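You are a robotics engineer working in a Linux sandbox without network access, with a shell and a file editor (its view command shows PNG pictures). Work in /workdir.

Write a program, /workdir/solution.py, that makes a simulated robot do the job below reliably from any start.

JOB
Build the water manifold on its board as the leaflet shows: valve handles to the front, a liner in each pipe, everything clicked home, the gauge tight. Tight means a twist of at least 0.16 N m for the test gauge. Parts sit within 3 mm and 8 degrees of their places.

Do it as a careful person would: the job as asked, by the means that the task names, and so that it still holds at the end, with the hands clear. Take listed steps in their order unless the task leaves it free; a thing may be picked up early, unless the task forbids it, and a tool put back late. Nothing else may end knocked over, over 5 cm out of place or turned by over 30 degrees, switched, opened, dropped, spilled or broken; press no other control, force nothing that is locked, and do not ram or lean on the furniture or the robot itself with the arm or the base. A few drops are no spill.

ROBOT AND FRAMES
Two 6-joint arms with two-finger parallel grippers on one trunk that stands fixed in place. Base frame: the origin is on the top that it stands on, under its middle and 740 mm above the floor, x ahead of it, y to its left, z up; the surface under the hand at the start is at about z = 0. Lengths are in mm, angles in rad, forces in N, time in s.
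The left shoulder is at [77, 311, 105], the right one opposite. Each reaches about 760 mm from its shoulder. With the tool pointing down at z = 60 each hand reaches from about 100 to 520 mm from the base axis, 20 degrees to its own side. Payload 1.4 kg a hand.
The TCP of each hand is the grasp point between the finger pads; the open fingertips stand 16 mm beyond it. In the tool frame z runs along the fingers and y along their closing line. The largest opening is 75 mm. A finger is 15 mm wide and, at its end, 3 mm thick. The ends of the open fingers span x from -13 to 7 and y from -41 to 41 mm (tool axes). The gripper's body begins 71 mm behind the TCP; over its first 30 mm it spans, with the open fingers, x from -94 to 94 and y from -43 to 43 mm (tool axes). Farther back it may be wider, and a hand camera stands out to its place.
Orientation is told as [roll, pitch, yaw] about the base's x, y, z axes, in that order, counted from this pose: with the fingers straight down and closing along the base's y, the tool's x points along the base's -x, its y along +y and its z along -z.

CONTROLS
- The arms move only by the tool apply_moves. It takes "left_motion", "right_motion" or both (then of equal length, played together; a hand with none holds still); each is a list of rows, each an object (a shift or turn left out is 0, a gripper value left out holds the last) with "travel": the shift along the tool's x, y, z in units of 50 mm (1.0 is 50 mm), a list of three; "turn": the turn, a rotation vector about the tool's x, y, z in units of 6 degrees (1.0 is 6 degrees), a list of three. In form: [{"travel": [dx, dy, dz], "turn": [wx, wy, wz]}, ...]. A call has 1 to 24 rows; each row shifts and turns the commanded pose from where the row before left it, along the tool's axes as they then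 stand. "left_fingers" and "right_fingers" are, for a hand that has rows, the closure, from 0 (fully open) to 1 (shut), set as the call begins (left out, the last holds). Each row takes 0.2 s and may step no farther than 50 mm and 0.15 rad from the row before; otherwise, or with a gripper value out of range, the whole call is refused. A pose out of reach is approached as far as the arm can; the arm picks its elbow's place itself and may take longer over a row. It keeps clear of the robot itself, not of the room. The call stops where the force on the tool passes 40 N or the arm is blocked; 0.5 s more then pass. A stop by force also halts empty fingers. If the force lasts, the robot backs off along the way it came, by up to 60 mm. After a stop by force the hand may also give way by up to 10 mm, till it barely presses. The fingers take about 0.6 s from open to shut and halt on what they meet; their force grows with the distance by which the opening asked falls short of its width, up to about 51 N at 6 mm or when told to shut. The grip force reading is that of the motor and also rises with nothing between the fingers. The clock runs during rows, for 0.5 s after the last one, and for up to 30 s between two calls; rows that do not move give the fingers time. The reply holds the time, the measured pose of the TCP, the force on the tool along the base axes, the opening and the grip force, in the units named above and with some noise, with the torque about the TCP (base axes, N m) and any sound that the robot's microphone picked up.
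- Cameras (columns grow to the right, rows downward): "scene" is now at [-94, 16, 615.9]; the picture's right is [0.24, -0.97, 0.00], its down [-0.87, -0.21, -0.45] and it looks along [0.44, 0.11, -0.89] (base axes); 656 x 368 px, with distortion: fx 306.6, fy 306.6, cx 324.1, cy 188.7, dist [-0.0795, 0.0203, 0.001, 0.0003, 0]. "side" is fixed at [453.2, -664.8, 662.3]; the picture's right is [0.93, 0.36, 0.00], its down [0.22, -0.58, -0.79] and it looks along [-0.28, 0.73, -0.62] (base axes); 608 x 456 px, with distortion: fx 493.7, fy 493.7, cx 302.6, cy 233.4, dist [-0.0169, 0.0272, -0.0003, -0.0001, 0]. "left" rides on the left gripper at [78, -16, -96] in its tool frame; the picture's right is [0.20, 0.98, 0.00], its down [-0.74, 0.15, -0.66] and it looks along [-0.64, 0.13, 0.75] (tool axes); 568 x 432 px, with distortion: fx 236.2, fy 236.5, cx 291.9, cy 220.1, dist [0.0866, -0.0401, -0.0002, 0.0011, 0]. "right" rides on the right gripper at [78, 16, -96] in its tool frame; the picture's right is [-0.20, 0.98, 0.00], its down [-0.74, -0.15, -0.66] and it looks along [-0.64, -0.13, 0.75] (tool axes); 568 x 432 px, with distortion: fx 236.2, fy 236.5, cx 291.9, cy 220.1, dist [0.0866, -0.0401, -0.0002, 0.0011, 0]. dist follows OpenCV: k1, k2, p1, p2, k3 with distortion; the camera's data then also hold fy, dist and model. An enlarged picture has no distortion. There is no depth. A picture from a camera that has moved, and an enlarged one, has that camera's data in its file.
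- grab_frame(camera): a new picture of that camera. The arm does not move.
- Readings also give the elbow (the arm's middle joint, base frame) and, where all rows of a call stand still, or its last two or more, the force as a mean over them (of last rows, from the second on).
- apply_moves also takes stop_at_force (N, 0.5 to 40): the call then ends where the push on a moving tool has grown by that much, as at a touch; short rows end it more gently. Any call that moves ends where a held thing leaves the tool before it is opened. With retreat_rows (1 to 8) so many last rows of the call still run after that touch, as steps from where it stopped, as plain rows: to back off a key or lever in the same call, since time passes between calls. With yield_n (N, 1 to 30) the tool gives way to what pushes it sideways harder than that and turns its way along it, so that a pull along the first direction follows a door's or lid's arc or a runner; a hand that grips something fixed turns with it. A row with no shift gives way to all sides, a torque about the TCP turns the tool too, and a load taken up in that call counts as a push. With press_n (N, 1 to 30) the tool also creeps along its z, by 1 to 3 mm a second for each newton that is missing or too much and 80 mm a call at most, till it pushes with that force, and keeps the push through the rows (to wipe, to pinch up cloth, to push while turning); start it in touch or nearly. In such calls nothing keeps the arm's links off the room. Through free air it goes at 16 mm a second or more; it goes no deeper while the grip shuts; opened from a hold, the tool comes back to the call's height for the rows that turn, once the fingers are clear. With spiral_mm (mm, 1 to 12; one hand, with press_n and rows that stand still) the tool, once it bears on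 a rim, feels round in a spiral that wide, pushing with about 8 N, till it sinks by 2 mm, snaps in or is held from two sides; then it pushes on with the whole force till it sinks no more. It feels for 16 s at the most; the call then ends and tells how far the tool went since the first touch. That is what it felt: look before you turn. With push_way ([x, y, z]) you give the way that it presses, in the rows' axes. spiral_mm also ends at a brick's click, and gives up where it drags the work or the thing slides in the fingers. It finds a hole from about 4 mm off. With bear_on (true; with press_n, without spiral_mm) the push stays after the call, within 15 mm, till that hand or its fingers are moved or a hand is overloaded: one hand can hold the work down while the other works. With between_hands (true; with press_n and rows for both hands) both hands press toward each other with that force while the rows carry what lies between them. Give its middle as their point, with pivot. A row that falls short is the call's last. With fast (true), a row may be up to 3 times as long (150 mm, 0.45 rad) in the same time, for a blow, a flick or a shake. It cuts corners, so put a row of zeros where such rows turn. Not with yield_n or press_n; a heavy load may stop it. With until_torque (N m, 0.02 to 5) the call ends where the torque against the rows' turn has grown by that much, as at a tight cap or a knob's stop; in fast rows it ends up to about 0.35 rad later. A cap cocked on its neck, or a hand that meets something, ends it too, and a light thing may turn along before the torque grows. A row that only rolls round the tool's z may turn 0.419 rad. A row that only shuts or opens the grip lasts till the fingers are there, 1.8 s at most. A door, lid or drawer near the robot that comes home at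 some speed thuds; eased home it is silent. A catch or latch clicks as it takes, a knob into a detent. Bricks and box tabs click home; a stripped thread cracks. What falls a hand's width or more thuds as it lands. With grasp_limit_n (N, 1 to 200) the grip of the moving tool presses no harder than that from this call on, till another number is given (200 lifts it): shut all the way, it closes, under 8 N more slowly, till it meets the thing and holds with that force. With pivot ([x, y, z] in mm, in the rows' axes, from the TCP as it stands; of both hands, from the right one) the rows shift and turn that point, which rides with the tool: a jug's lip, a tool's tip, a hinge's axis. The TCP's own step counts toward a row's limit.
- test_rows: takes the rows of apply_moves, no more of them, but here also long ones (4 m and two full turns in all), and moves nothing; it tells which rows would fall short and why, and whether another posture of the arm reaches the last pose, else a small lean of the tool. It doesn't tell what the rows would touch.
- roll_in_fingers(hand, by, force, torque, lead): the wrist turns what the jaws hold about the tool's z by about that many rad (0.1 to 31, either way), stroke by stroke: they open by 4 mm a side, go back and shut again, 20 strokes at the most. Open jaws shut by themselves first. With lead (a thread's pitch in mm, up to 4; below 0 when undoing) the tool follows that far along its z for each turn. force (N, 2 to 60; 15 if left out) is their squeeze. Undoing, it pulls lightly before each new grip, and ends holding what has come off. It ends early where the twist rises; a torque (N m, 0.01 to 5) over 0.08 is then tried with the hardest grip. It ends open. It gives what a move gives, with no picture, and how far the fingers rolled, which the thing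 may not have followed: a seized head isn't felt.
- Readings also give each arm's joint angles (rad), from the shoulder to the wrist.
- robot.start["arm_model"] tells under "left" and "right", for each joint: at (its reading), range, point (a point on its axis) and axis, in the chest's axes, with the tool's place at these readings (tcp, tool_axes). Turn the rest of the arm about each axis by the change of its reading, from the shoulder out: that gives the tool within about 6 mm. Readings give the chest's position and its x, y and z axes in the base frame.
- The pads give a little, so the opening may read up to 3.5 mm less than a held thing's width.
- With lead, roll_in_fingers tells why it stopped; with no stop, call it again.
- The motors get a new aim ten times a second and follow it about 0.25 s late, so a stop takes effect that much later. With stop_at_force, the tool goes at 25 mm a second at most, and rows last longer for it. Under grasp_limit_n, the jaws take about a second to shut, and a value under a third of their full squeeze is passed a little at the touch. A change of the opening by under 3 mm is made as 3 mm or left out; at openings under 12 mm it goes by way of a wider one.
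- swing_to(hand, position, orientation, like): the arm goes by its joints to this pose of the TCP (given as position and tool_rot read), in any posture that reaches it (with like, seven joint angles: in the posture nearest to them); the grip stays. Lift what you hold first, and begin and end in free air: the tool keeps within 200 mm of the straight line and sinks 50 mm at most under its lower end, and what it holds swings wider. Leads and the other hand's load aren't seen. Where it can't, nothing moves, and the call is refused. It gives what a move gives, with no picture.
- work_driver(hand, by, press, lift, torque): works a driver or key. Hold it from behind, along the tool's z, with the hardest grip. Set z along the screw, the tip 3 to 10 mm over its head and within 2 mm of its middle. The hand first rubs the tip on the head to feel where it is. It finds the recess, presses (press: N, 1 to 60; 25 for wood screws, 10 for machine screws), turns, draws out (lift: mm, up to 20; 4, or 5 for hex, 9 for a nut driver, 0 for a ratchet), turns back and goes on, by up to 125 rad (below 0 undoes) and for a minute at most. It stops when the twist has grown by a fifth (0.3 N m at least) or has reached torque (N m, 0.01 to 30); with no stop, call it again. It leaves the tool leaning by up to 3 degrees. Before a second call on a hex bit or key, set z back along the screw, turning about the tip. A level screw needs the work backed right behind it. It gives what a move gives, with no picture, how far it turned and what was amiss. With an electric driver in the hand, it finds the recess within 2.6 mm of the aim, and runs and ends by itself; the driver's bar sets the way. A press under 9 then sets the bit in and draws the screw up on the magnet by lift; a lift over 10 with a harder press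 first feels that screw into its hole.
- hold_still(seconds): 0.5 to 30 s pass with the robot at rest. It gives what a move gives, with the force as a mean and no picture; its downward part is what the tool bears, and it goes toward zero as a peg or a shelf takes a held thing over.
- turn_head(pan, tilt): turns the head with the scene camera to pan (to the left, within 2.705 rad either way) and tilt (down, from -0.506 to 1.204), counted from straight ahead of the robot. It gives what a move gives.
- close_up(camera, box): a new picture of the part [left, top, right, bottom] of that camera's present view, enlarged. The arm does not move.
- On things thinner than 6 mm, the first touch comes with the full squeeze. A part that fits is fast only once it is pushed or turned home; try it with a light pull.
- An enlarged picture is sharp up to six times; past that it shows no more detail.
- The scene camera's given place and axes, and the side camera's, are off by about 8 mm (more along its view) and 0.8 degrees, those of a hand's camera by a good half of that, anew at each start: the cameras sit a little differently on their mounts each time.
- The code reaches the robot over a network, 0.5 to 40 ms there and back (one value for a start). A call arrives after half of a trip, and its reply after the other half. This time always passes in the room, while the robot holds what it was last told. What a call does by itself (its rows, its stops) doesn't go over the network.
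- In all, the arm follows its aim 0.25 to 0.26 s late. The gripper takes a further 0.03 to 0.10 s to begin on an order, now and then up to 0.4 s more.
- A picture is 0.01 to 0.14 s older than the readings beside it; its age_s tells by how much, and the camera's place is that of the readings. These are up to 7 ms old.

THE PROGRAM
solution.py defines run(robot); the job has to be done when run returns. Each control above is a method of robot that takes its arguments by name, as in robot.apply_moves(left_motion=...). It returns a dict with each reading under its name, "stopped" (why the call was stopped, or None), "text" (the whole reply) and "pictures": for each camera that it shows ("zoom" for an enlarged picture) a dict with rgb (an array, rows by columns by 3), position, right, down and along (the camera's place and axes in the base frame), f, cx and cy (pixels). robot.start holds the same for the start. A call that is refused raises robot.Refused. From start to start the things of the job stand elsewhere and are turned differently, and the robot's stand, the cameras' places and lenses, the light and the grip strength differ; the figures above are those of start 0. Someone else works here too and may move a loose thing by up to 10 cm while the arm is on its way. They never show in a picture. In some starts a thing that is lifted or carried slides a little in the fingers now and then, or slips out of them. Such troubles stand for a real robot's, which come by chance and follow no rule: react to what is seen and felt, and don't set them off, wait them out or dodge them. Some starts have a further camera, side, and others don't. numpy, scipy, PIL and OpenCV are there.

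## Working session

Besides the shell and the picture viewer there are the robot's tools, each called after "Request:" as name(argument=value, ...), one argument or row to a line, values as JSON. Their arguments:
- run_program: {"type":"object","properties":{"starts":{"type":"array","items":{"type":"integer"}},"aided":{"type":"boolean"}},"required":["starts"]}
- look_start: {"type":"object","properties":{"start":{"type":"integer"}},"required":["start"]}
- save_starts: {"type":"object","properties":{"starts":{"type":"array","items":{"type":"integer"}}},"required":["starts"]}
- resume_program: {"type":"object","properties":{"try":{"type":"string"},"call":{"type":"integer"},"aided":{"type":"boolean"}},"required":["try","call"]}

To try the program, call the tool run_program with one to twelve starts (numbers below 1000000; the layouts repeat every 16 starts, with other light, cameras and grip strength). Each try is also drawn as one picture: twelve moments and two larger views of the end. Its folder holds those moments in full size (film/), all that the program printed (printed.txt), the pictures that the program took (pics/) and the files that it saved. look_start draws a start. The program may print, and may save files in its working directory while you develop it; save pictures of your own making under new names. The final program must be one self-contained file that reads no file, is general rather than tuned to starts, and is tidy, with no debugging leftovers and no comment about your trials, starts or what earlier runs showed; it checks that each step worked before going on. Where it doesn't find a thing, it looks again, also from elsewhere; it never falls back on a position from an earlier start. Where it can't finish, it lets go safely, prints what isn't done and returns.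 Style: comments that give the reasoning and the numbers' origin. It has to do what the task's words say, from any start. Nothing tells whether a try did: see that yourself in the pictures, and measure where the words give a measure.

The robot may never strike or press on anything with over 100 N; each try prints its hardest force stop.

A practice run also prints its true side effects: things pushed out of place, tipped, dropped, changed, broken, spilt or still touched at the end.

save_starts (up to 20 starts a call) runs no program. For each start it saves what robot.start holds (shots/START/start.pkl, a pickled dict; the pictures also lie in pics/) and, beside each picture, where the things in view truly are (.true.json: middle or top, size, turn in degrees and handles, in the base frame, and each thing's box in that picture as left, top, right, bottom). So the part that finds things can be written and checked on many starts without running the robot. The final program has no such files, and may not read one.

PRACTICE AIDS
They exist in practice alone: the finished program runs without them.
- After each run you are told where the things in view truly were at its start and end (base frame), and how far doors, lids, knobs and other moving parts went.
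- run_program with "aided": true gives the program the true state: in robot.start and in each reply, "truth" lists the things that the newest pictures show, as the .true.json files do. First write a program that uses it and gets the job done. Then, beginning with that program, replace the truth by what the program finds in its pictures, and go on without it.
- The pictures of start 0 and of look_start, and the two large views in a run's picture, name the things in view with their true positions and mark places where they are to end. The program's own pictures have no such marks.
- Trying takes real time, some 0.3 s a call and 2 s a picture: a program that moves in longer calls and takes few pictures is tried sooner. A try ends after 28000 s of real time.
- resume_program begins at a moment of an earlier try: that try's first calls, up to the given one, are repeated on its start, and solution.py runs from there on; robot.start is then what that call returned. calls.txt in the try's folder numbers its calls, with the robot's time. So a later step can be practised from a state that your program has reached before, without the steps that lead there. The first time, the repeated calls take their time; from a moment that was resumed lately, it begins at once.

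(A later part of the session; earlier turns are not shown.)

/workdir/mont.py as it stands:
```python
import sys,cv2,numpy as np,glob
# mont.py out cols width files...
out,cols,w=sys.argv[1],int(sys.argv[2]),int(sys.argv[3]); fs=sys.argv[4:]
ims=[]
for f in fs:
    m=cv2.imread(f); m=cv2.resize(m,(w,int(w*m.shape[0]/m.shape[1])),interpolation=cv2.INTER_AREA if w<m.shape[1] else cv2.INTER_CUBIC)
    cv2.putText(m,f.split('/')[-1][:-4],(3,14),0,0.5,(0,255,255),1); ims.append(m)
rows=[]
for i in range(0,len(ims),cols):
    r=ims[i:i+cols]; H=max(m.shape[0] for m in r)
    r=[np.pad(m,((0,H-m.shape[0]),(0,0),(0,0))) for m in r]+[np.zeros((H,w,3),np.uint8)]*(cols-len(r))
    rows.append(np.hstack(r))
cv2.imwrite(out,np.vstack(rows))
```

View /workdir/view/a.png

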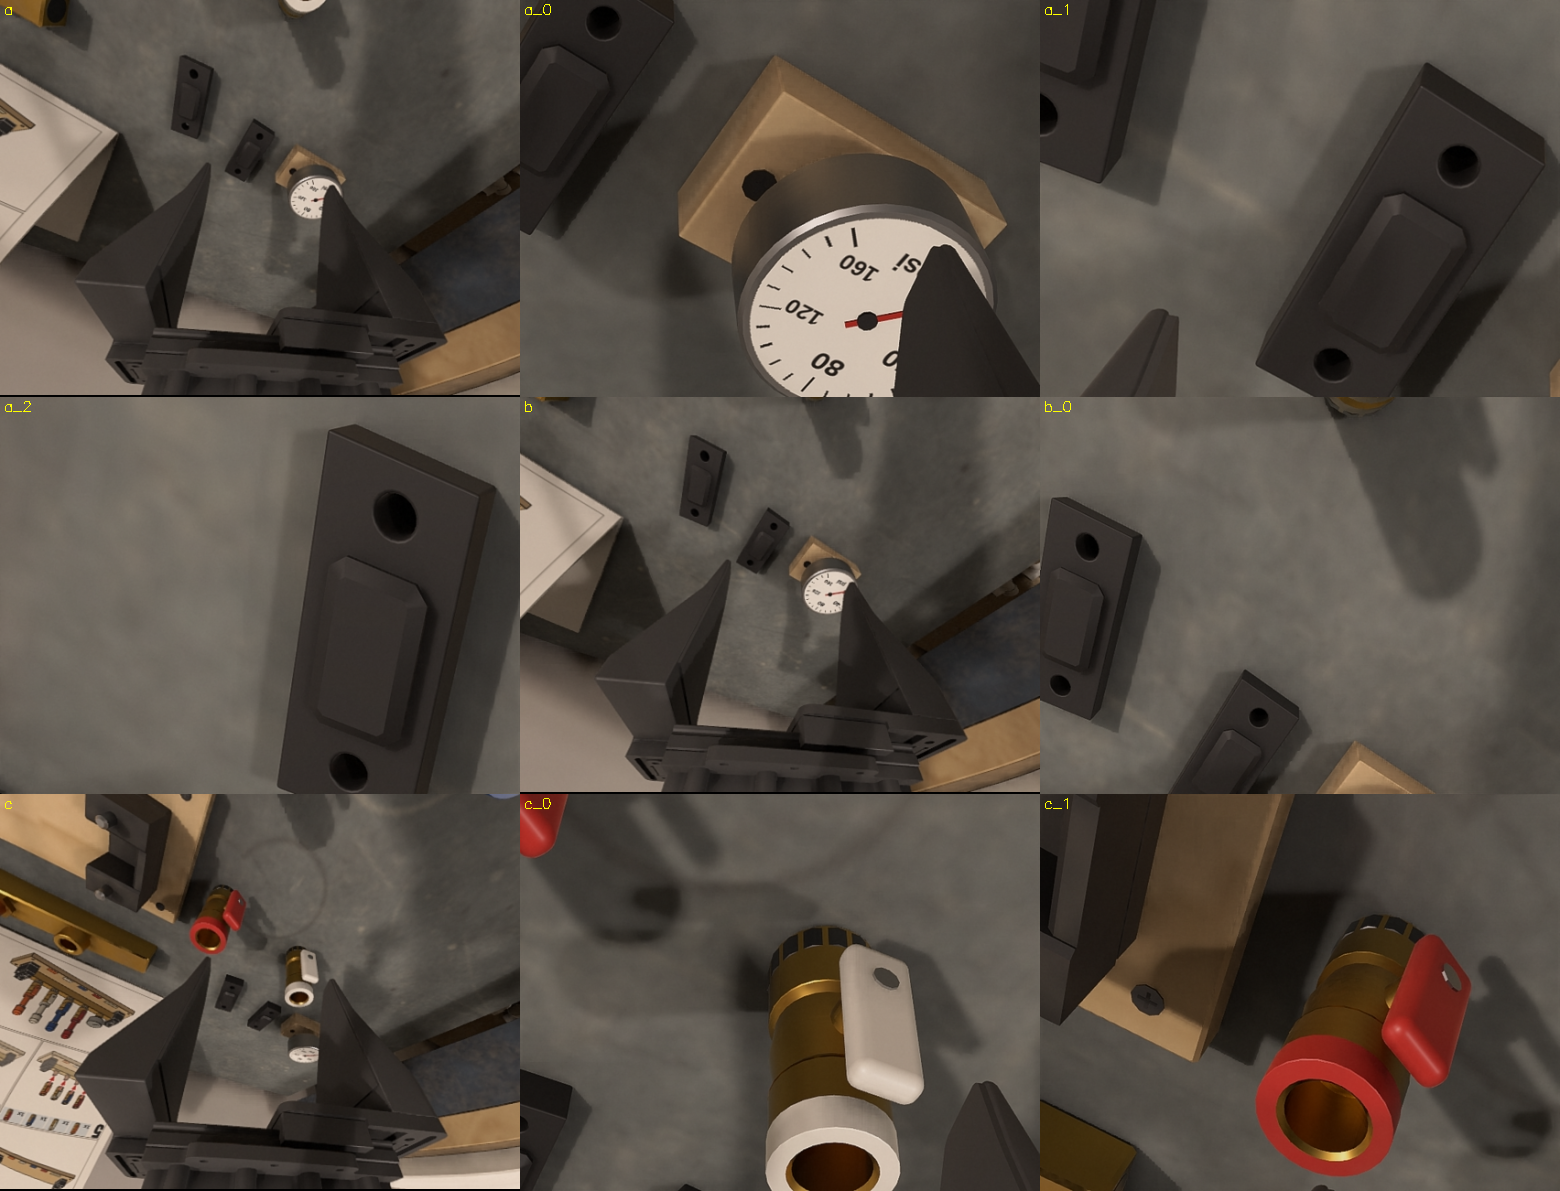

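View /workdir/view/b.png

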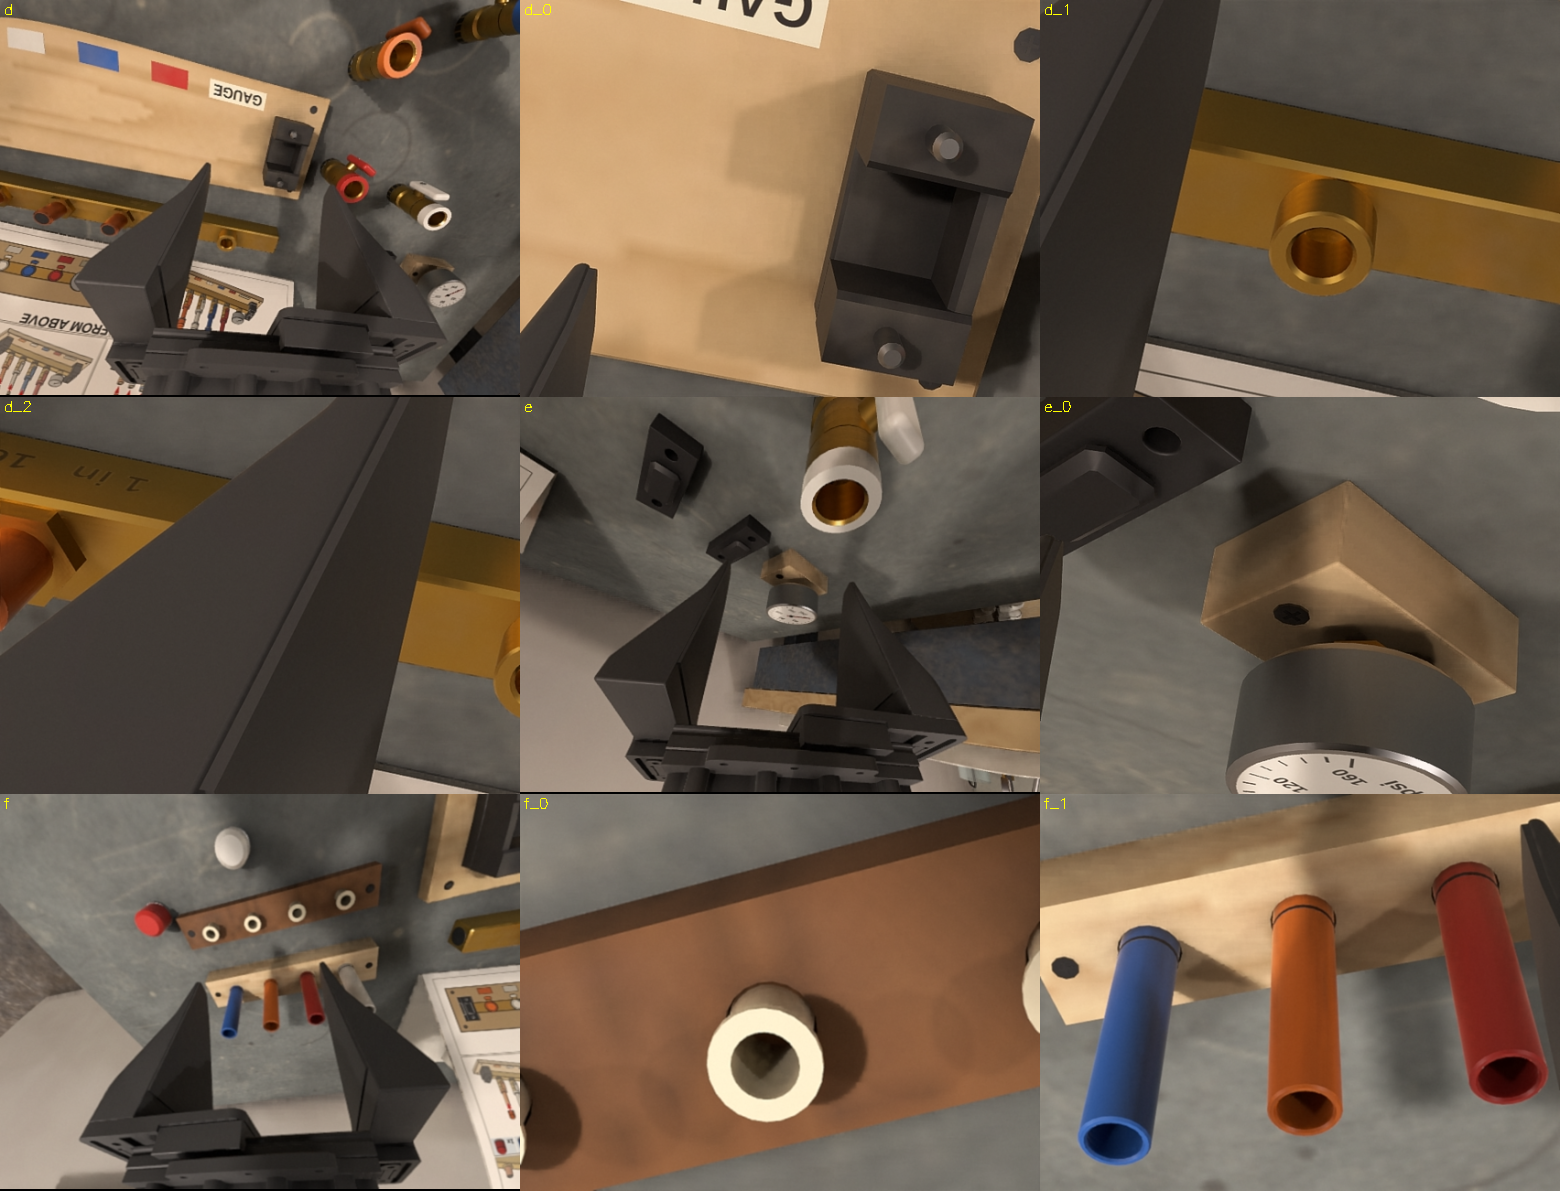

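View /workdir/view/c.png

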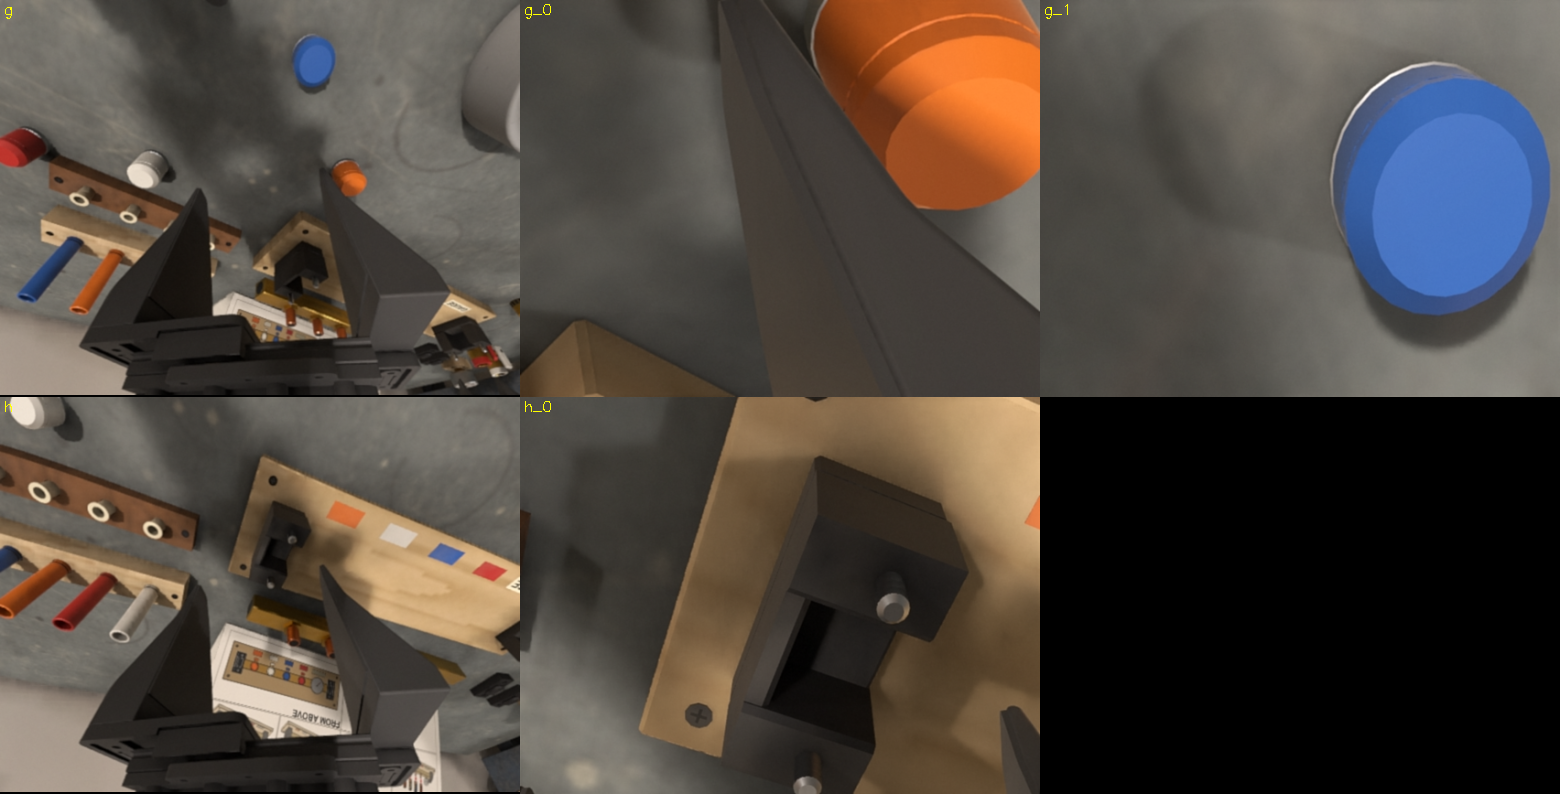

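```bash
cd /workdir; cat > exp/base1.py <<'E'
import numpy as np, pickle, time, cv2
from scipy.spatial.transform import Rotation as Rot
np.set_printoptions(precision=2,suppress=True,linewidth=160)
def rx(a): c,s=np.cos(a),np.sin(a); return np.array([[1,0,0],[0,c,-s],[0,s,c]])
def ry(a): c,s=np.cos(a),np.sin(a); return np.array([[c,0,s],[0,1,0],[-s,0,c]])
def rz(a): c,s=np.cos(a),np.sin(a); return np.array([[c,-s,0],[s,c,0],[0,0,1]])
def expm(w): return cv2.Rodrigues(np.array(w,float))[0]
def logm(R): return Rot.from_matrix(R).as_rotvec()
R0=np.diag([-1.,1,-1]); RT=np.array([[0,0,1.],[0,1,0],[-1,0,0]])
def rpy(r): return Rot.from_euler('xyz',r).as_matrix()@R0
def aim(yaw,pitch): return rz(np.radians(yaw))@ry(-np.radians(pitch))@R0
SG={'left':-1,'right':1}; TOOL=np.array([44.,0,166.3])
LO=np.array([-2.583,-1.536,0.035,-1.536,0.035,-2.059]); HI=np.array([3.019,2.059,3.054,1.536,3.107,2.059])
def fk(h,q,full=False):
    s=SG[h]; A=rz(s*q[0]); B=np.array([60.,-300*s,0])
    sh=B+A@[20,0,105]; el=sh+A@ry(q[1])@[0,0,264]; a=q[1]+q[2]-np.pi/2
    j4=el+A@ry(a)@[245,0,60]; C=A@ry(a+q[3]); w=j4+C@[74,0,0]
    D=C@rz(-s*(q[4]-np.pi/2)); R=D@rx(s*q[5])@RT; p=w+R@TOOL
    if not full: return p,R
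    return p,R,np.array([B,sh,el,j4,w,w]),np.array([[0,0,s],A[:,1],A[:,1],A[:,1],-s*C[:,2],s*D[:,0]])
def jac(h,q):
    p,R,P,Ax=fk(h,q,True); return np.vstack([np.cross(Ax,p-P).T,Ax.T])
def ik(h,p,R):
    s=SG[h]; w=p-R@TOOL-[60,-300*s,0]; a1=np.arctan2(w[1],w[0]); M=rz(-a1)@R@RT.T
    b=np.arcsin(np.clip(M[1,0],-1,1)); th=np.arctan2(-M[2,0],M[0,0]); a6=np.arctan2(-M[1,2],M[1,1])
    r=np.hypot(w[0],w[1])-20-74*np.cos(th); z=w[2]-105+74*np.sin(th); L=np.hypot(245,60); d=np.hypot(r,z)
    c=(d*d-264**2-L*L)/(2*264*L)
    if abs(c)>1: return None
    e=np.arccos(c); q2=np.arctan2(r,z)-np.arctan2(L*np.sin(e),264+L*c); q3=e+np.arctan2(60,245)
    return np.array([s*a1,q2,q3,th-(q2+q3-np.pi/2),np.pi/2-s*b,s*a6])
def joints(r,h): return np.array(r[h+'_joint angles'])[[0,1,3,4,5,6]]
def pose(r,h): return np.array(r[h+'_position']), rpy(r[h+'_tool_rot'])
def rows(p0,Ra,p1,Rb,step=40,turn=0.13,nmin=1):
    w=logm(Ra.T@Rb)
    n=max(nmin,int(np.ceil(max(np.linalg.norm(p1-p0)/step,np.linalg.norm(w)/turn))))
    out=[];R=Ra
    for i in range(n):
        out.append(dict(travel=list(R.T@(p1-p0)/n/50),turn=list(w/n/np.radians(6))))
        R=R@expm(w/n)
    return out
LOG=[]
class Rob:
    def __init__(s,robot): s.r=robot; s.last=robot.start; s.cmd={h:pose(s.last,h) for h in SG}
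    def __getattr__(s,n):
        def f(**k):
            r=getattr(s.r,n)(**k)
            LOG.append((n,k,{a:b for a,b in r.items() if a not in('pictures',)},dict(s.cmd)))
            if 'left_position' in r: s.last=r
            return r
        return f
def save(): pickle.dump(LOG,open('log.pkl','wb'))
OUT=open('out.txt','w')
def pr(*a): print(*a,file=OUT,flush=True)
def show(r,h,tag=''): pr(tag,'t',r['t'],r[h+'_position'],r[h+'_tool_rot'],'F',r.get(h+'_mean force',r[h+'_force']),'T',r[h+'_wrist_torque'],'w',r[h+'_gripper_width'],r['stopped'])
def go(b,h,p,R,nmin=1,still=0,**k):
    p=np.array(p,float); p0,Ra=b.cmd[h]; rr=rows(p0,Ra,p,R,nmin=nmin)+[{}]*still; b.cmd[h]=(p,R)
    for j in range(0,len(rr),24): r=b.apply_moves(**{h+'_motion':rr[j:j+24]},**k)
    return r
def swing(b,h,p,R):
    b.cmd[h]=(np.array(p,float),R)
    return b.swing_to(hand=h,position=[float(x) for x in p],orientation=[float(x) for x in Rot.from_matrix(R@R0).as_euler('xyz')])
def proj(pic,P):
    A=np.array([pic['right'],pic['down'],pic['along']]); X=(np.atleast_2d(P)-pic['position'])@A.T
    K=np.array([[pic['f'],0,pic['cx']],[0,pic.get('fy',pic['f']),pic['cy']],[0,0,1]])
    return cv2.projectPoints(X.astype(float),np.zeros(3),np.zeros(3),K,np.array(pic.get('dist',np.zeros(5)),float))[0][:,0],X[:,2]
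PICS={}
def keep(name,pic,r=None):
    PICS[name]=(pic,None if r is None else {a:b for a,b in r.items() if a!='pictures'}); pickle.dump(PICS,open('pics.pkl','wb')); cv2.imwrite(name+'.png',pic['rgb'][:,:,::-1]); return pic
def grab(b,cam,name):
    r=b.grab_frame(camera=cam); return keep(name,r['pictures'][cam],b.last)
def zoom(b,cam,pic,P,size,name):
    uv,z=proj(pic,P); s=pic['f']*size/z[0]/2; u,v=uv[0]; H,W=pic['rgb'].shape[:2]
    sv=s*H/W
    u=np.clip(u,s,W-s); v=np.clip(v,sv,H-sv)
    return keep(name,b.close_up(camera=cam,box=[float(u-s),float(v-sv),float(u+s),float(v+sv)])['pictures']['zoom'],b.last)
E
cat > exp/e3.py <<'E'
def run(robot):
    b=Rob(robot)
    swing(b,'left',[268,466,150],aim(20,10)); show(b.last,'left','swing')
    swing(b,'right',[330,-297,170],aim(0,20)); show(b.last,'right','swing')
    b.turn_head(pan=0.3,tilt=1.0)
    pic=grab(b,'scene','s')
    for i,y in enumerate((270,125,-20)): zoom(b,'scene',pic,[255,y,20],260,f's{i}')
    V={'left':[([270,280,120],0,0),([270,190,120],-10,0),([270,60,120],-30,10),([260,190,200],-20,45),([260,20,200],-40,45),([260,130,120],20,30),([250,260,100],-70,20),([250,240,100],50,0)],
       'right':[([270,-30,120],0,0),([270,60,120],30,10),([260,20,200],30,45),([260,190,200],50,55),([260,120,200],10,45),([250,0,100],80,20),([250,-40,130],-30,20)]}
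    for h in V:
        for i,(p,yaw,pitch) in enumerate(V[h]):
            q=ik(h,np.array(p,float),aim(yaw,pitch))
            if q is None or (q<LO).any() or (q>HI).any(): pr('unreach',h,i,q); continue
            r=go(b,h,p,aim(yaw,pitch)); pr(h,i,(joints(r,h)-q)*1000)
            pic=grab(b,h,f'{h}{i}')
        if h=='left': go(b,h,[268,466,150],aim(20,10))
    # stiffness: press the closed fingers on the board
    h='right'
    for pitch in (0,40):
        go(b,h,[250,60,100],aim(40,pitch),right_fingers=1.0,still=2)
        pic=grab(b,h,f'shut{pitch}')
        for z in (45,35,30,25,20,15,10,5,0,-5,-10,-15,-20,-30,-40):
            r=go(b,h,[250,60,z],aim(40,pitch),nmin=2,still=3); show(r,h,f'z{z}')
            if r['stopped'] or r['right_mean force'][2]>26: break
        go(b,h,[250,60,100],aim(40,pitch)); show(b.last,h,'up')
    save()
E
cat exp/base1.py exp/e3.py > solution.py; python3 -c "
exec(open('exp/base1.py').read())
d=pickle.load(open('shots/0/start.pkl','rb'))
for h in SG:
    q=joints(d,h); p,R=fk(h,q); print(p,d[h+'_position'],logm(R.T@pose(d,h)[1])*1000,(ik(h,*pose(d,h))-q)*1000)
"
```

```text
[267.8  466.04 101.98] [268.0, 465.8, 101.8] [ 1.41 -0.98  1.98] [ 0.33 -0.03  0.57 -0.58 -1.72 -1.65]
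[ 396.99 -296.62  121.98] [397.2, -296.6, 122.3] [-0.33 -0.43 -0.  ] [-0.08  0.58 -2.21  1.2  -0.32 -0.08]
```

Request:
run_program(
  starts=[0],
  aided=true,
)

```text
start 0: the program ran to its end; ended at 84 s after 69 calls; force stops 0; side effects: none; picture: runs/005_start0/film.png
truly, at the start (base frame, mm): brass manifold bar middle [364.0, 159.0, 26.0], turned -93.0 degrees; pipe liner middle [285.0, -127.0, 18.0], turned -90.0 degrees; pipe liner middle [285.0, -169.0, 18.0], turned -90.0 degrees; pipe liner middle [285.0, -211.0, 18.0], turned -90.0 degrees; pipe liner middle [285.0, -253.0, 18.0], turned -90.0 degrees; saddle clamp middle [401.0, 497.0, 9.0], turned -92.0 degrees; saddle clamp middle [385.0, 432.0, 9.0], turned -81.0 degrees; test gauge middle [390.0, 565.0, 31.0], turned -90.0 degrees; red ball valve middle [264.0, 380.0, 33.0], turned -116.0 degrees; blue ball valve middle [109.0, 454.0, 33.0], turned -70.0 degrees; white ball valve middle [277.0, 471.0, 33.0], turned -81.0 degrees; orange ball valve middle [161.0, 371.0, 33.0], turned -114.0 degrees; red pipe length middle [360.0, -169.0, 48.0], turned -90.0 degrees; blue pipe length middle [360.0, -253.0, 48.0], turned -90.0 degrees; white pipe length middle [360.0, -127.0, 48.0], turned -90.0 degrees; orange pipe length middle [360.0, -211.0, 48.0], turned -90.0 degrees
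truly, at the end (base frame, mm): brass manifold bar middle [364.0, 159.0, 26.0], turned -93.0 degrees; pipe liner middle [285.0, -127.0, 18.0], turned -90.0 degrees; pipe liner middle [285.0, -169.0, 18.0], turned -90.0 degrees; pipe liner middle [285.0, -211.0, 18.0], turned -90.0 degrees; pipe liner middle [285.0, -253.0, 18.0], turned -90.0 degrees; saddle clamp middle [401.0, 497.0, 9.0], turned -92.0 degrees; saddle clamp middle [385.0, 432.0, 9.0], turned -81.0 degrees; test gauge middle [390.0, 565.0, 31.0], turned -90.0 degrees; red ball valve middle [264.0, 380.0, 33.0], turned -116.0 degrees; blue ball valve middle [109.0, 454.0, 33.0], turned -70.0 degrees; white ball valve middle [277.0, 471.0, 33.0], turned -81.0 degrees; orange ball valve middle [161.0, 371.0, 33.0], turned -114.0 degrees; red pipe length middle [360.0, -169.0, 48.0], turned -90.0 degrees; blue pipe length middle [360.0, -253.0, 48.0], turned -90.0 degrees; white pipe length middle [360.0, -127.0, 48.0], turned -90.0 degrees; orange pipe length middle [360.0, -211.0, 48.0], turned -90.0 degrees
```

```bash
cd /workdir; d=$(ls -d runs/* | tail -1); cat $d/out.txt; python3 mont.py view/a.png 4 400 $d/left*.png $d/right*.png $d/shut0.png;  python3 mont.py view/b.png 2 780 $d/s0.png $d/s1.png $d/s2.png $d/s.png
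```

```text
swing t 0.9 [268.8, 466.3, 147.8] [0.002, -0.168, 0.339] F [0.2, -0.3, -1.0] T [0.04, 0.03, -0.09] w 75.0 None
swing t 2.0 [331.2, -296.5, 169.7] [0.0, -0.341, 0.002] F [2.9, 0.7, 2.6] T [0.06, 0.06, 0.02] w 75.0 None
left 0 [-3.58 -7.34 -2.87 -1.38 -4.8   1.42]
left 1 [-3.74 -3.35  1.28  2.48 -1.8  -2.21]
left 2 [-10.95  -7.38  10.7   -1.78  -6.51  -4.88]
left 3 [ 1.66  6.43 -1.39  2.45  9.95 -0.91]
left 4 [ 3.69  3.81 -2.16  4.55  4.46  8.51]
left 5 [ 4.94 -8.06  5.93 -9.07 -2.62 -3.6 ]
left 6 [ 3.3  -6.1   5.12 -1.28  1.47  0.91]
left 7 [ 2.12 -1.57  6.61 -4.63 -3.8  -9.55]
right 0 [-2.92 -9.06  8.47 -5.    5.2  -2.92]
right 1 [-5.02 -9.24  8.93  3.04 -5.51  5.01]
right 2 [-3.25  4.92 -5.94 10.64 -4.86 12.26]
right 3 [-3.19 -4.73  8.04  3.79  0.09  5.12]
right 4 [-1.49 -6.02 10.57 -7.23 -5.69 -3.48]
right 5 [ 4.1  -6.86 -4.11 -4.11  3.13  6.22]
right 6 [ 7.12 -3.43  3.26  2.15 -3.22 -1.68]
z45 t 41.9 [251.1, 59.6, 45.2] [-0.002, 0.0, 0.693] F [2.58, 4.0, 0.86] T [-0.07, 0.01, 0.0] w 0.0 None
z35 t 43.4 [250.7, 59.2, 36.6] [-0.002, 0.0, 0.693] F [2.19, 3.06, 1.75] T [-0.05, 0.0, 0.0] w 0.0 None
z30 t 45.0 [250.8, 59.4, 36.3] [-0.002, -0.002, 0.693] F [2.65, 4.45, 4.57] T [-0.04, 0.0, -0.02] w 0.0 None
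z25 t 46.5 [250.8, 59.2, 35.8] [0.002, -0.01, 0.693] F [2.3, 3.64, 5.28] T [-0.05, -0.01, -0.01] w 0.0 None
z20 t 48.1 [250.7, 59.3, 35.5] [0.002, -0.01, 0.695] F [2.16, 3.54, 7.99] T [-0.07, -0.01, -0.02] w 0.0 None
z15 t 49.6 [250.4, 59.4, 35.3] [0.003, -0.016, 0.695] F [0.03, -0.73, 7.95] T [-0.09, 0.0, 0.0] w 0.0 None
z10 t 51.2 [250.3, 59.4, 34.9] [0.005, -0.021, 0.694] F [1.05, 1.63, 11.16] T [-0.08, -0.05, -0.04] w 0.0 None
z5 t 52.7 [250.3, 59.3, 34.7] [0.007, -0.025, 0.694] F [2.61, 4.12, 13.52] T [-0.15, -0.08, -0.04] w 0.0 None
z0 t 54.3 [250.3, 59.3, 34.4] [0.009, -0.026, 0.695] F [1.78, 2.1, 14.45] T [-0.11, -0.08, -0.04] w 0.0 None
z-5 t 55.8 [250.3, 59.0, 34.2] [0.01, -0.03, 0.694] F [1.3, 1.71, 16.04] T [-0.19, 0.08, 0.0] w 0.0 None
z-10 t 57.4 [249.9, 59.2, 34.0] [0.012, -0.033, 0.695] F [2.88, 3.23, 19.18] T [-0.26, 0.13, -0.03] w 0.0 None
z-15 t 58.9 [249.9, 59.1, 33.7] [0.016, -0.035, 0.694] F [1.53, 1.05, 20.33] T [-0.27, 0.11, -0.02] w 0.0 None
z-20 t 60.5 [250.4, 59.4, 33.5] [0.019, -0.035, 0.694] F [2.62, 2.2, 22.79] T [-0.28, 0.15, -0.02] w 0.0 None
z-30 t 62.0 [249.7, 58.9, 32.7] [0.023, -0.036, 0.695] F [2.11, 1.66, 26.11] T [-0.34, 0.17, 0.01] w 0.0 None
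up t 63.4 [247.8, 60.2, 98.6] [0.005, 0.005, 0.698] F [0.4, -0.4, -1.8] T [0.09, 0.01, 0.01] w 0.0 None
z45 t 67.2 [249.9, 62.0, 48.0] [0.009, -0.7, 0.693] F [0.58, 0.98, 1.84] T [0.0, 0.04, 0.02] w 0.0 None
z35 t 68.7 [249.9, 61.7, 41.4] [0.003, -0.698, 0.694] F [-0.25, 0.11, 5.36] T [-0.1, 0.14, -0.03] w 0.0 None
z30 t 70.3 [250.2, 61.4, 41.2] [0.005, -0.703, 0.695] F [-0.93, 0.15, 8.17] T [-0.11, 0.12, 0.01] w 0.0 None
z25 t 71.8 [250.1, 61.3, 40.7] [-0.002, -0.712, 0.698] F [-1.9, -1.55, 10.55] T [-0.19, 0.15, -0.01] w 0.0 None
z20 t 73.4 [250.1, 61.1, 40.4] [0.002, -0.718, 0.696] F [-3.54, -3.4, 13.63] T [-0.21, 0.14, -0.01] w 0.0 None
z15 t 74.9 [250.0, 61.0, 40.2] [0.004, -0.721, 0.696] F [-4.33, -5.25, 15.54] T [-0.24, 0.22, -0.03] w 0.0 None
z10 t 76.5 [249.9, 60.7, 40.1] [0.007, -0.726, 0.695] F [-5.79, -7.35, 18.28] T [-0.21, 0.22, -0.01] w 0.0 None
z5 t 78.0 [249.7, 60.7, 39.8] [0.005, -0.731, 0.696] F [-7.21, -9.08, 20.91] T [-0.28, 0.25, -0.02] w 0.0 None
z0 t 79.6 [249.6, 60.7, 39.1] [0.0, -0.739, 0.7] F [-8.52, -11.2, 23.78] T [-0.31, 0.23, -0.08] w 0.0 None
z-5 t 81.1 [249.2, 60.0, 35.6] [-0.005, -0.736, 0.707] F [-9.48, -12.16, 25.64] T [-0.28, 0.24, -0.05] w 0.0 None
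z-10 t 82.7 [248.9, 60.0, 35.2] [-0.014, -0.742, 0.714] F [-11.06, -13.98, 29.32] T [-0.31, 0.28, -0.03] w 0.0 None
up t 83.8 [252.2, 59.6, 98.8] [-0.01, -0.696, 0.71] F [-0.4, -2.3, -2.4] T [0.06, -0.08, 0.01] w 0.0 None
```

View /workdir/view/a.png

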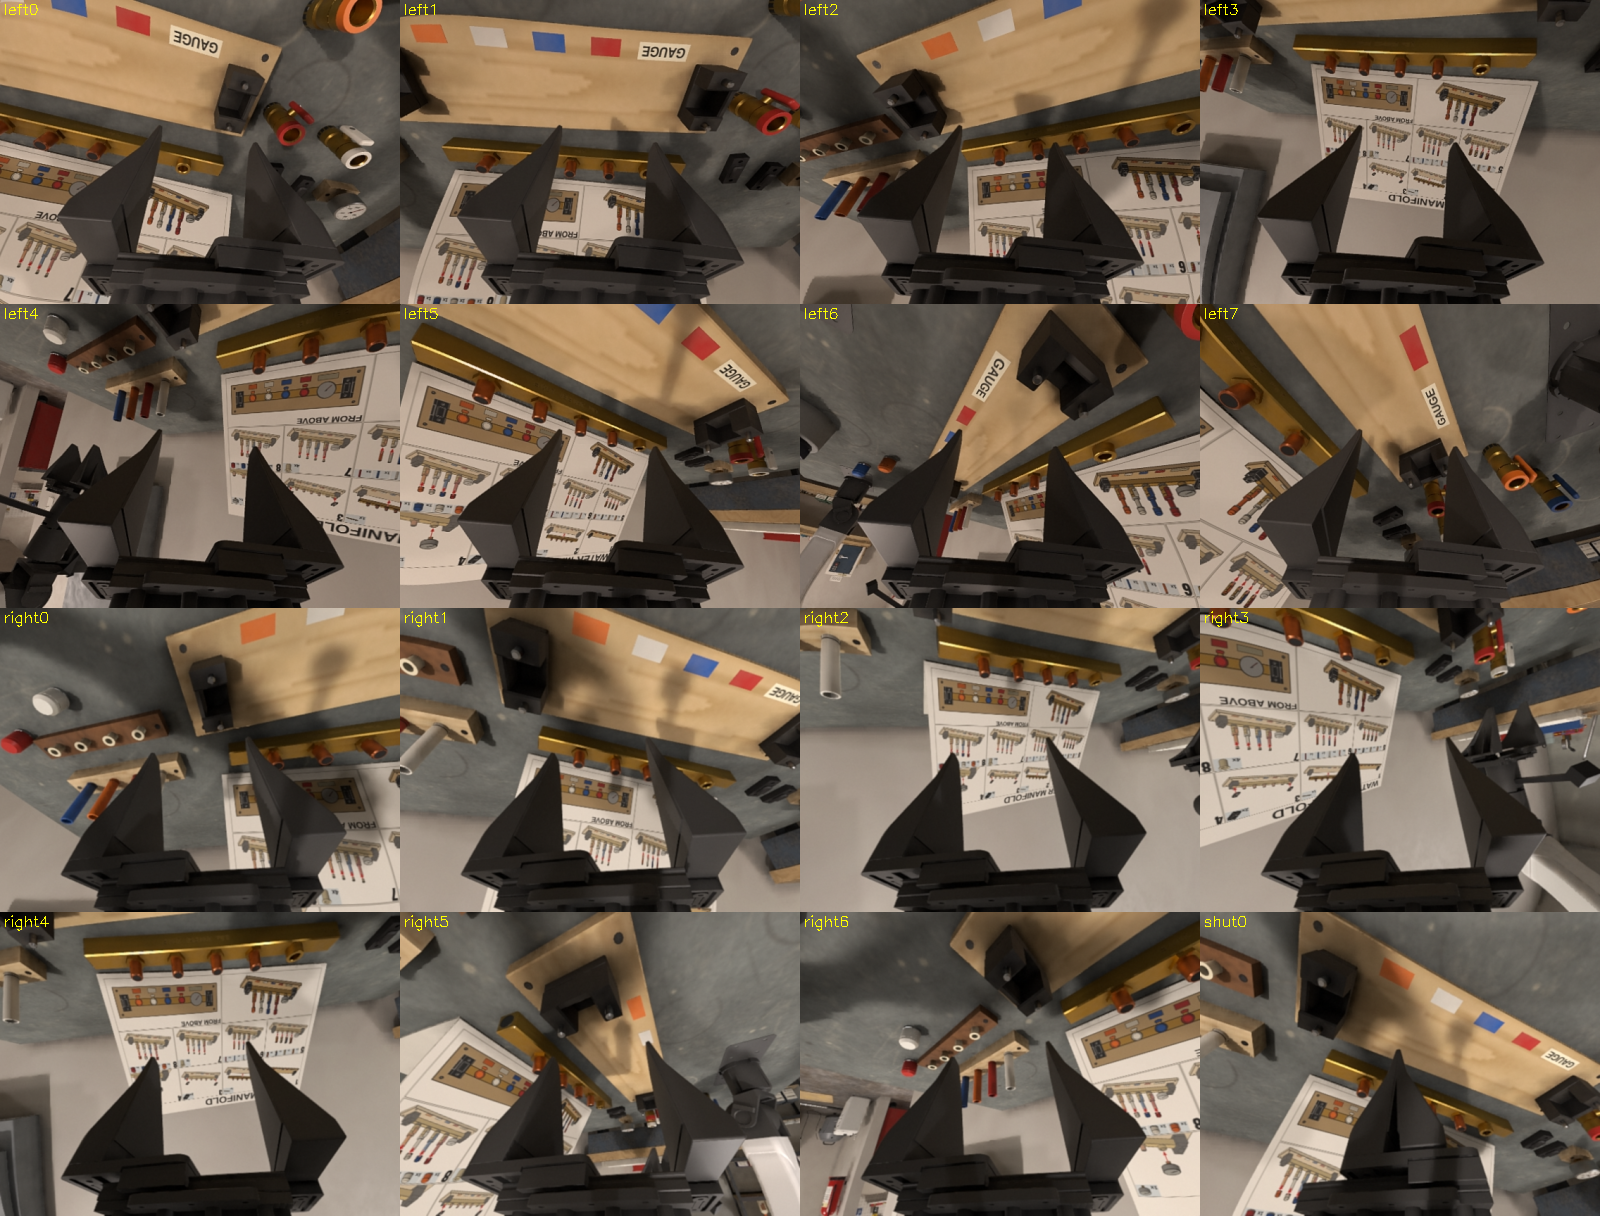

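View /workdir/view/b.png

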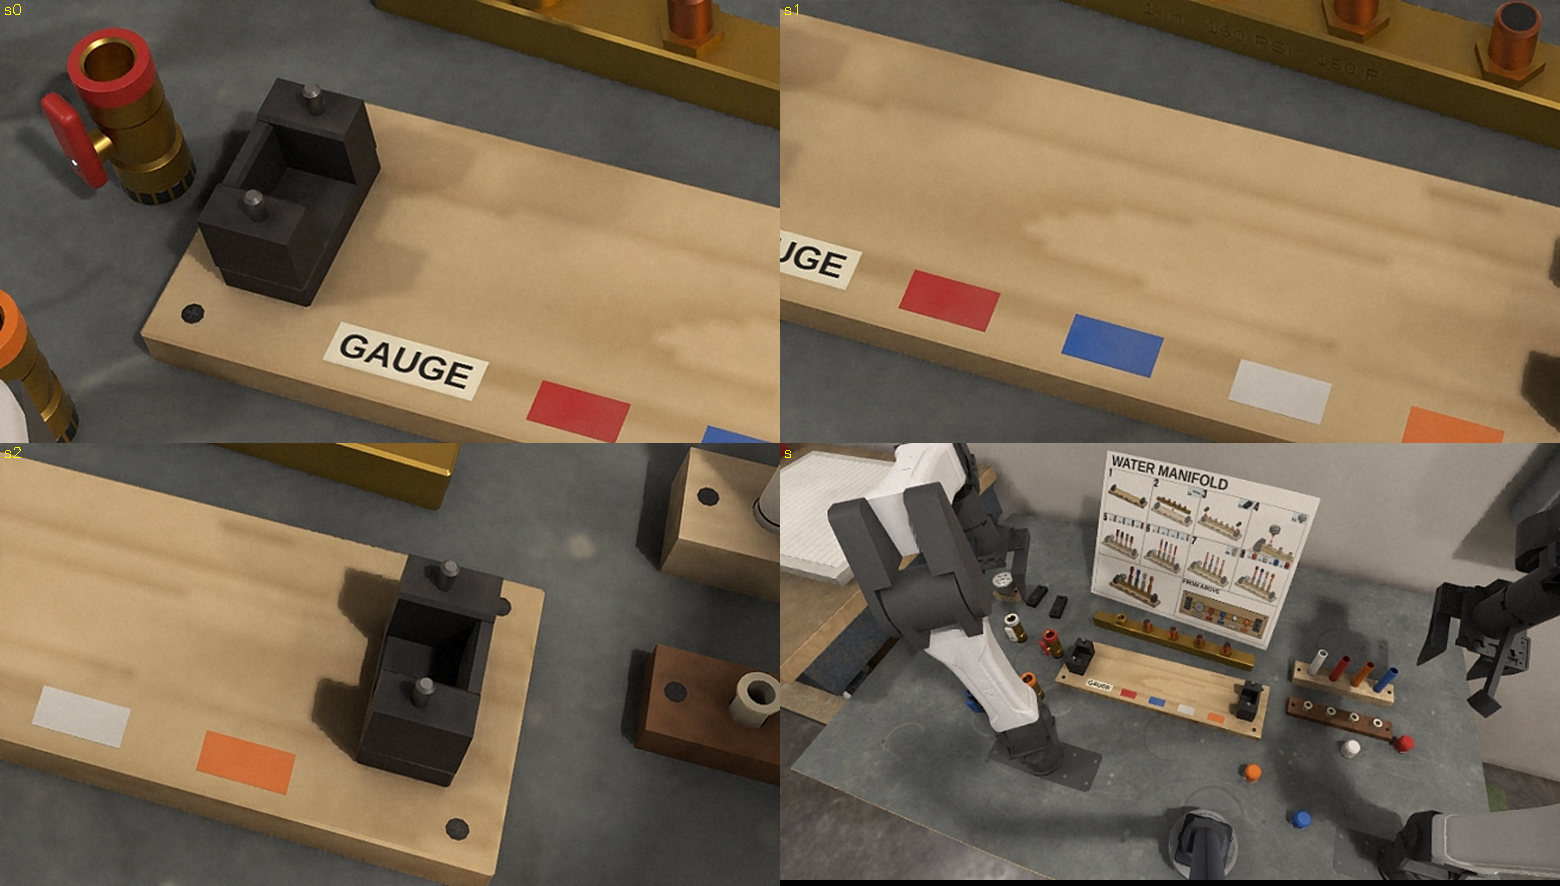

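```bash
cd /workdir; python3 -c "
exec(open('exp/base1.py').read())
L=pickle.load(open('runs/005_start0/log.pkl','rb'))
h='right'
for n,k,r,cmd in L:
    if n=='apply_moves' and 'right_mean force' in r:
        q=joints(r,h); qc=ik(h,*cmd[h]); J=jac(h,q); J[:3]/=1000
        tau=-J.T@np.r_[r['right_mean force'],r['right_wrist_torque']]
        print(int(cmd[h][0][2]),(qc-q)*1000,tau,tau/(qc-q))
print(L[-3][2]['text'])
"
```

```text
100 [  3.1   11.74 -14.24   9.09  -2.2   -6.03] [ 0.07 -0.82 -1.6  -1.3  -0.11  0.05] [  22.2   -69.91  112.09 -143.43   47.75   -8.53]
45 [ 3.1  -3.28  5.21 -4.34 -2.2  -3.03] [ 0.16  0.55  1.33  1.04 -0.05 -0.06] [  52.09 -168.46  255.55 -239.92   23.05   20.77]
35 [ 3.1   0.64  1.31 -4.36 -2.2  -3.03] [ 0.2   0.89  1.32  0.78 -0.06 -0.04] [  64.8  1387.22 1004.57 -179.65   26.59   13.85]
30 [  3.1    5.21  15.87 -18.49  -2.2   -3.03] [ 0.12  2.09  2.3   1.02  0.04 -0.1 ] [ 38.89 401.22 144.94 -55.44 -17.14  31.71]
25 [  3.1   20.17  10.8  -19.37  -2.2   -3.03] [ 0.14  2.3   2.23  0.79  0.02 -0.07] [ 45.07 114.09 206.87 -41.02  -7.61  22.7 ]
20 [  1.1   23.49  24.12 -37.03  -2.2   -3.03] [ 0.12  3.32  2.75  0.63  0.06 -0.08] [110.57 141.27 113.93 -17.1  -26.08  26.07]
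15 [  1.1   32.18  26.87 -44.46  -2.2   -3.03] [ 0.15  2.95  1.45 -0.53  0.01  0.03] [135.55  91.62  53.89  11.85  -3.66  -8.36]
10 [  1.1   43.22  30.05 -52.68  -2.2   -3.03] [ 0.11  4.4   2.87  0.02  0.07 -0.07] [ 96.81 101.8   95.52  -0.33 -29.63  21.88]
5 [  1.1   51.61  35.67 -60.69  -2.2   -3.03] [ 0.19  5.48  4.15  0.61  0.02 -0.11] [175.16 106.18 116.24 -10.13  -9.18  35.04]
0 [  1.1   58.33  42.77 -74.5   -2.2   -3.03] [ 0.28  5.72  3.8   0.09  0.01 -0.06] [253.24  98.    88.74  -1.27  -2.9   20.48]
-5 [  1.1   68.37  45.34 -82.12  -2.2   -3.03] [ 0.14  6.14  3.85 -0.23  0.17 -0.03] [128.13  89.84  84.94   2.8  -75.45   8.66]
-10 [  1.1   78.73  49.41 -91.54  -2.2   -3.03] [ 0.45  7.42  5.05  0.11  0.12 -0.07] [407.37  94.25 102.14  -1.22 -53.36  21.73]
-15 [   3.1    86.4    54.97 -102.78    1.8    -1.03] [ 0.37  7.68  4.6  -0.53  0.14 -0.02] [119.01  88.94  83.77   5.2   77.32  24.09]
-20 [   4.1    94.37   61.05 -116.83    6.8     0.97] [ 0.54  8.7   5.54 -0.27  0.16 -0.04] [132.13  92.24  90.67   2.31  23.83 -42.98]
-30 [   4.1   112.2    69.78 -137.39    8.8     0.97] [ 0.43  9.88  6.04 -0.57  0.24 -0.02] [105.49  88.06  86.49   4.18  27.38 -16.29]
100 [ 2.42 -7.67  8.12 -8.57  4.16 -2.34] [ 0.04  0.39  1.57  1.08  0.01 -0.08] [  16.42  -51.29  193.4  -126.3     1.24   34.47]
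45 [ 0.42 -0.26 11.26 -8.12  4.16 -4.34] [ 0.    0.76  0.97  0.43 -0.01 -0.02] [    8.77 -2968.59    86.14   -52.96    -1.96     4.3 ]
35 [ -1.58   6.78  19.57 -25.47   1.16  -2.34] [-0.08  1.93  1.66  0.44 -0.04 -0.04] [ 51.37 284.52  85.06 -17.39 -36.31  18.57]
30 [ -1.58  18.87  23.7  -37.69   1.16  -0.34] [-0.37  3.    2.54  0.71 -0.01 -0.02] [236.62 158.83 107.25 -18.79  -7.75  61.9 ]
25 [ -4.58  30.34  27.47 -44.93  -8.84  -0.34] [-0.38  3.71  2.64  0.49 -0.1   0.02] [ 83.42 122.37  96.24 -10.88  11.48 -69.34]
20 [ -4.58  43.2   26.88 -53.2   -7.84   1.66] [-0.62  4.72  2.91  0.33 -0.12  0.05] [135.78 109.37 108.22  -6.27  14.97  31.46]
15 [ -4.58  57.43  31.93 -66.49  -8.84   1.66] [-0.54  5.28  2.87  0.09 -0.18  0.06] [116.81  91.91  89.74  -1.31  19.91  34.28]
10 [ -4.58  69.05  34.62 -76.79  -8.84   1.66] [-0.68  6.19  3.01 -0.08 -0.2   0.08] [149.05  89.72  86.91   1.09  22.15  50.61]
5 [ -6.58  84.04  36.94 -88.1  -12.84   2.66] [-0.86  6.99  3.15 -0.28 -0.23  0.12] [130.29  83.23  85.28   3.13  17.7   44.21]
0 [ -9.58  97.4   36.9  -96.42 -19.84   4.66] [-0.87  7.9   3.3  -0.45 -0.38  0.14] [90.43 81.14 89.54  4.64 19.37 29.32]
-5 [  -9.58  102.14   38.48 -105.74  -19.84    8.66] [-1.06  8.49  3.44 -0.49 -0.35  0.15] [110.2   83.14  89.43   4.66  17.72  16.97]
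-10 [ -15.58  115.24   41.69 -119.05  -26.84   11.66] [-1.32  9.7   3.89 -0.56 -0.38  0.18] [84.65 84.13 93.42  4.71 14.06 15.6 ]
t: 81.1
left_position: [266.5, 465.4, 148.3]
left_tool_rot: [0.003, -0.178, 0.349]
left_force: [-0.6, -0.7, -0.6]
left_mean force: [-0.67, -0.81, -0.66]
left_wrist_torque: [0.03, -0.09, -0.01]
left_gripper_width: 75.0
left_gripper_force: 0.1
left_joint angles: [-0.658, -0.023, 0.0, 1.74, 1.255, 1.52, -0.305]
left_elbow: [71.0, 308.1, 369.0]
right_position: [249.2, 60.0, 35.6]
right_tool_rot: [-0.005, -0.736, 0.707]
right_force: [-9.3, -12.7, 25.4]
right_mean force: [-9.48, -12.16, 25.64]
right_wrist_torque: [-0.28, 0.24, -0.05]
right_gripper_width: 0.0
right_gripper_force: 33.6
right_joint angles: [1.176, 0.176, 0.0, 2.126, 0.162, 1.885, 0.361]
right_elbow: [85.1, -239.0, 365.1]
right joints allow a turn about the tool's z of: [1.745, -2.443]
chest position: [0.3, 0.2, 104.9]
chest axes: [[1.0, 0.0, 0.0002], [0.0, 1.0, 0.0], [-0.0002, 0.0, 1.0]]
head pan, tilt: [0.3, 1.0]
```

```bash
cd /workdir
python3 -c "
exec(open('exp/base1.py').read())
P=pickle.load(open('runs/005_start0/pics.pkl','rb'))
def bp(n,u,v,z):
    p=P[n][0]; s=656/780
    d=p['along']+p['right']*(u*s-p['cx'])/p['f']+p['down']*(v*s-p['cy'])/p['f']
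    return p['position']+d*(z-p['position'][2])/d[2]
for nm,n,u,v,z in [('c FL top','s0',141,331,12),('c FL bot','s0',152,357,0),('screw','s0',192,313,12),('G','s0',340,322,12),('G','s0',489,362,12),('G','s0',473,401,12),('G','s0',323,360,12),('red','s0',542,381,12),('red','s0',630,404,12),('red','s0',615,442,12),('red','s0',526,418,12),
 ('blue','s1',1076-780,314,12),('blue','s1',1150-780,377,12),('white','s1',1243-780,360,12),('white','s1',1320-780,424,12),('or','s2',208,731-443,12),('or','s2',287,794-443,12),('c FR','s2',494,876-443,12),('c BR','s2',545,590-443,12),('screw','s2',457,829-443,12),
 ('cr base','s2',358,763-443,12),('cr base','s2',447,786-443,12),('cr top','s2',378,692-443,50),('cr top','s2',370,720-443,50),('cr top','s2',470,738-443,50),('cr top','s2',409,555-443,50),('cr top','s2',503,577-443,50),('pin','s2',426,686-443,58),('pin','s2',451,569-443,58),('pin','s0',253,199,58),('pin','s0',313,92,58),('valve top','s0',109,57,66),('liner','s2',757,688-443,28)]:
    print(nm,bp(n,u,v,z))
"
```

```text
c FL top [194.69 336.21  12.  ]
c FL bot [192.15 334.28   0.  ]
screw [206.01 323.15  12.  ]
G [217.32 274.68  12.  ]
G [217.65 221.8   12.  ]
G [202.53 221.38  12.  ]
G [202.28 274.13  12.  ]
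red [216.09 202.65  12.  ]
red [216.5  172.36  12.  ]
red [202.01 172.31  12.  ]
red [201.75 202.71  12.  ]
blue [216.46 145.64  12.  ]
blue [201.62 115.41  12.  ]
white [216.43  88.28  12.  ]
white [201.72  58.46  12.  ]
or [216.44  31.6   12.  ]
or [201.82   1.37  12.  ]
c FR [193.49 -68.42  12.  ]
c BR [304.39 -68.67  12.  ]
screw [206.08 -54.3   12.  ]
cr base [219.74 -18.85  12.  ]
cr base [220.23 -48.58  12.  ]
cr top [226.84 -17.59  50.  ]
cr top [216.35 -17.04  50.  ]
cr top [219.45 -48.29  50.  ]
cr top [280.04 -17.85  50.  ]
cr top [280.84 -49.05  50.  ]
pin [228.99 -31.09  58.  ]
pin [273.69 -31.36  58.  ]
pin [228.22 300.61  58.  ]
pin [273.01 299.86  58.  ]
valve top [261.35 365.78  66.  ]
liner [ 277.45 -138.9    28.  ]
```

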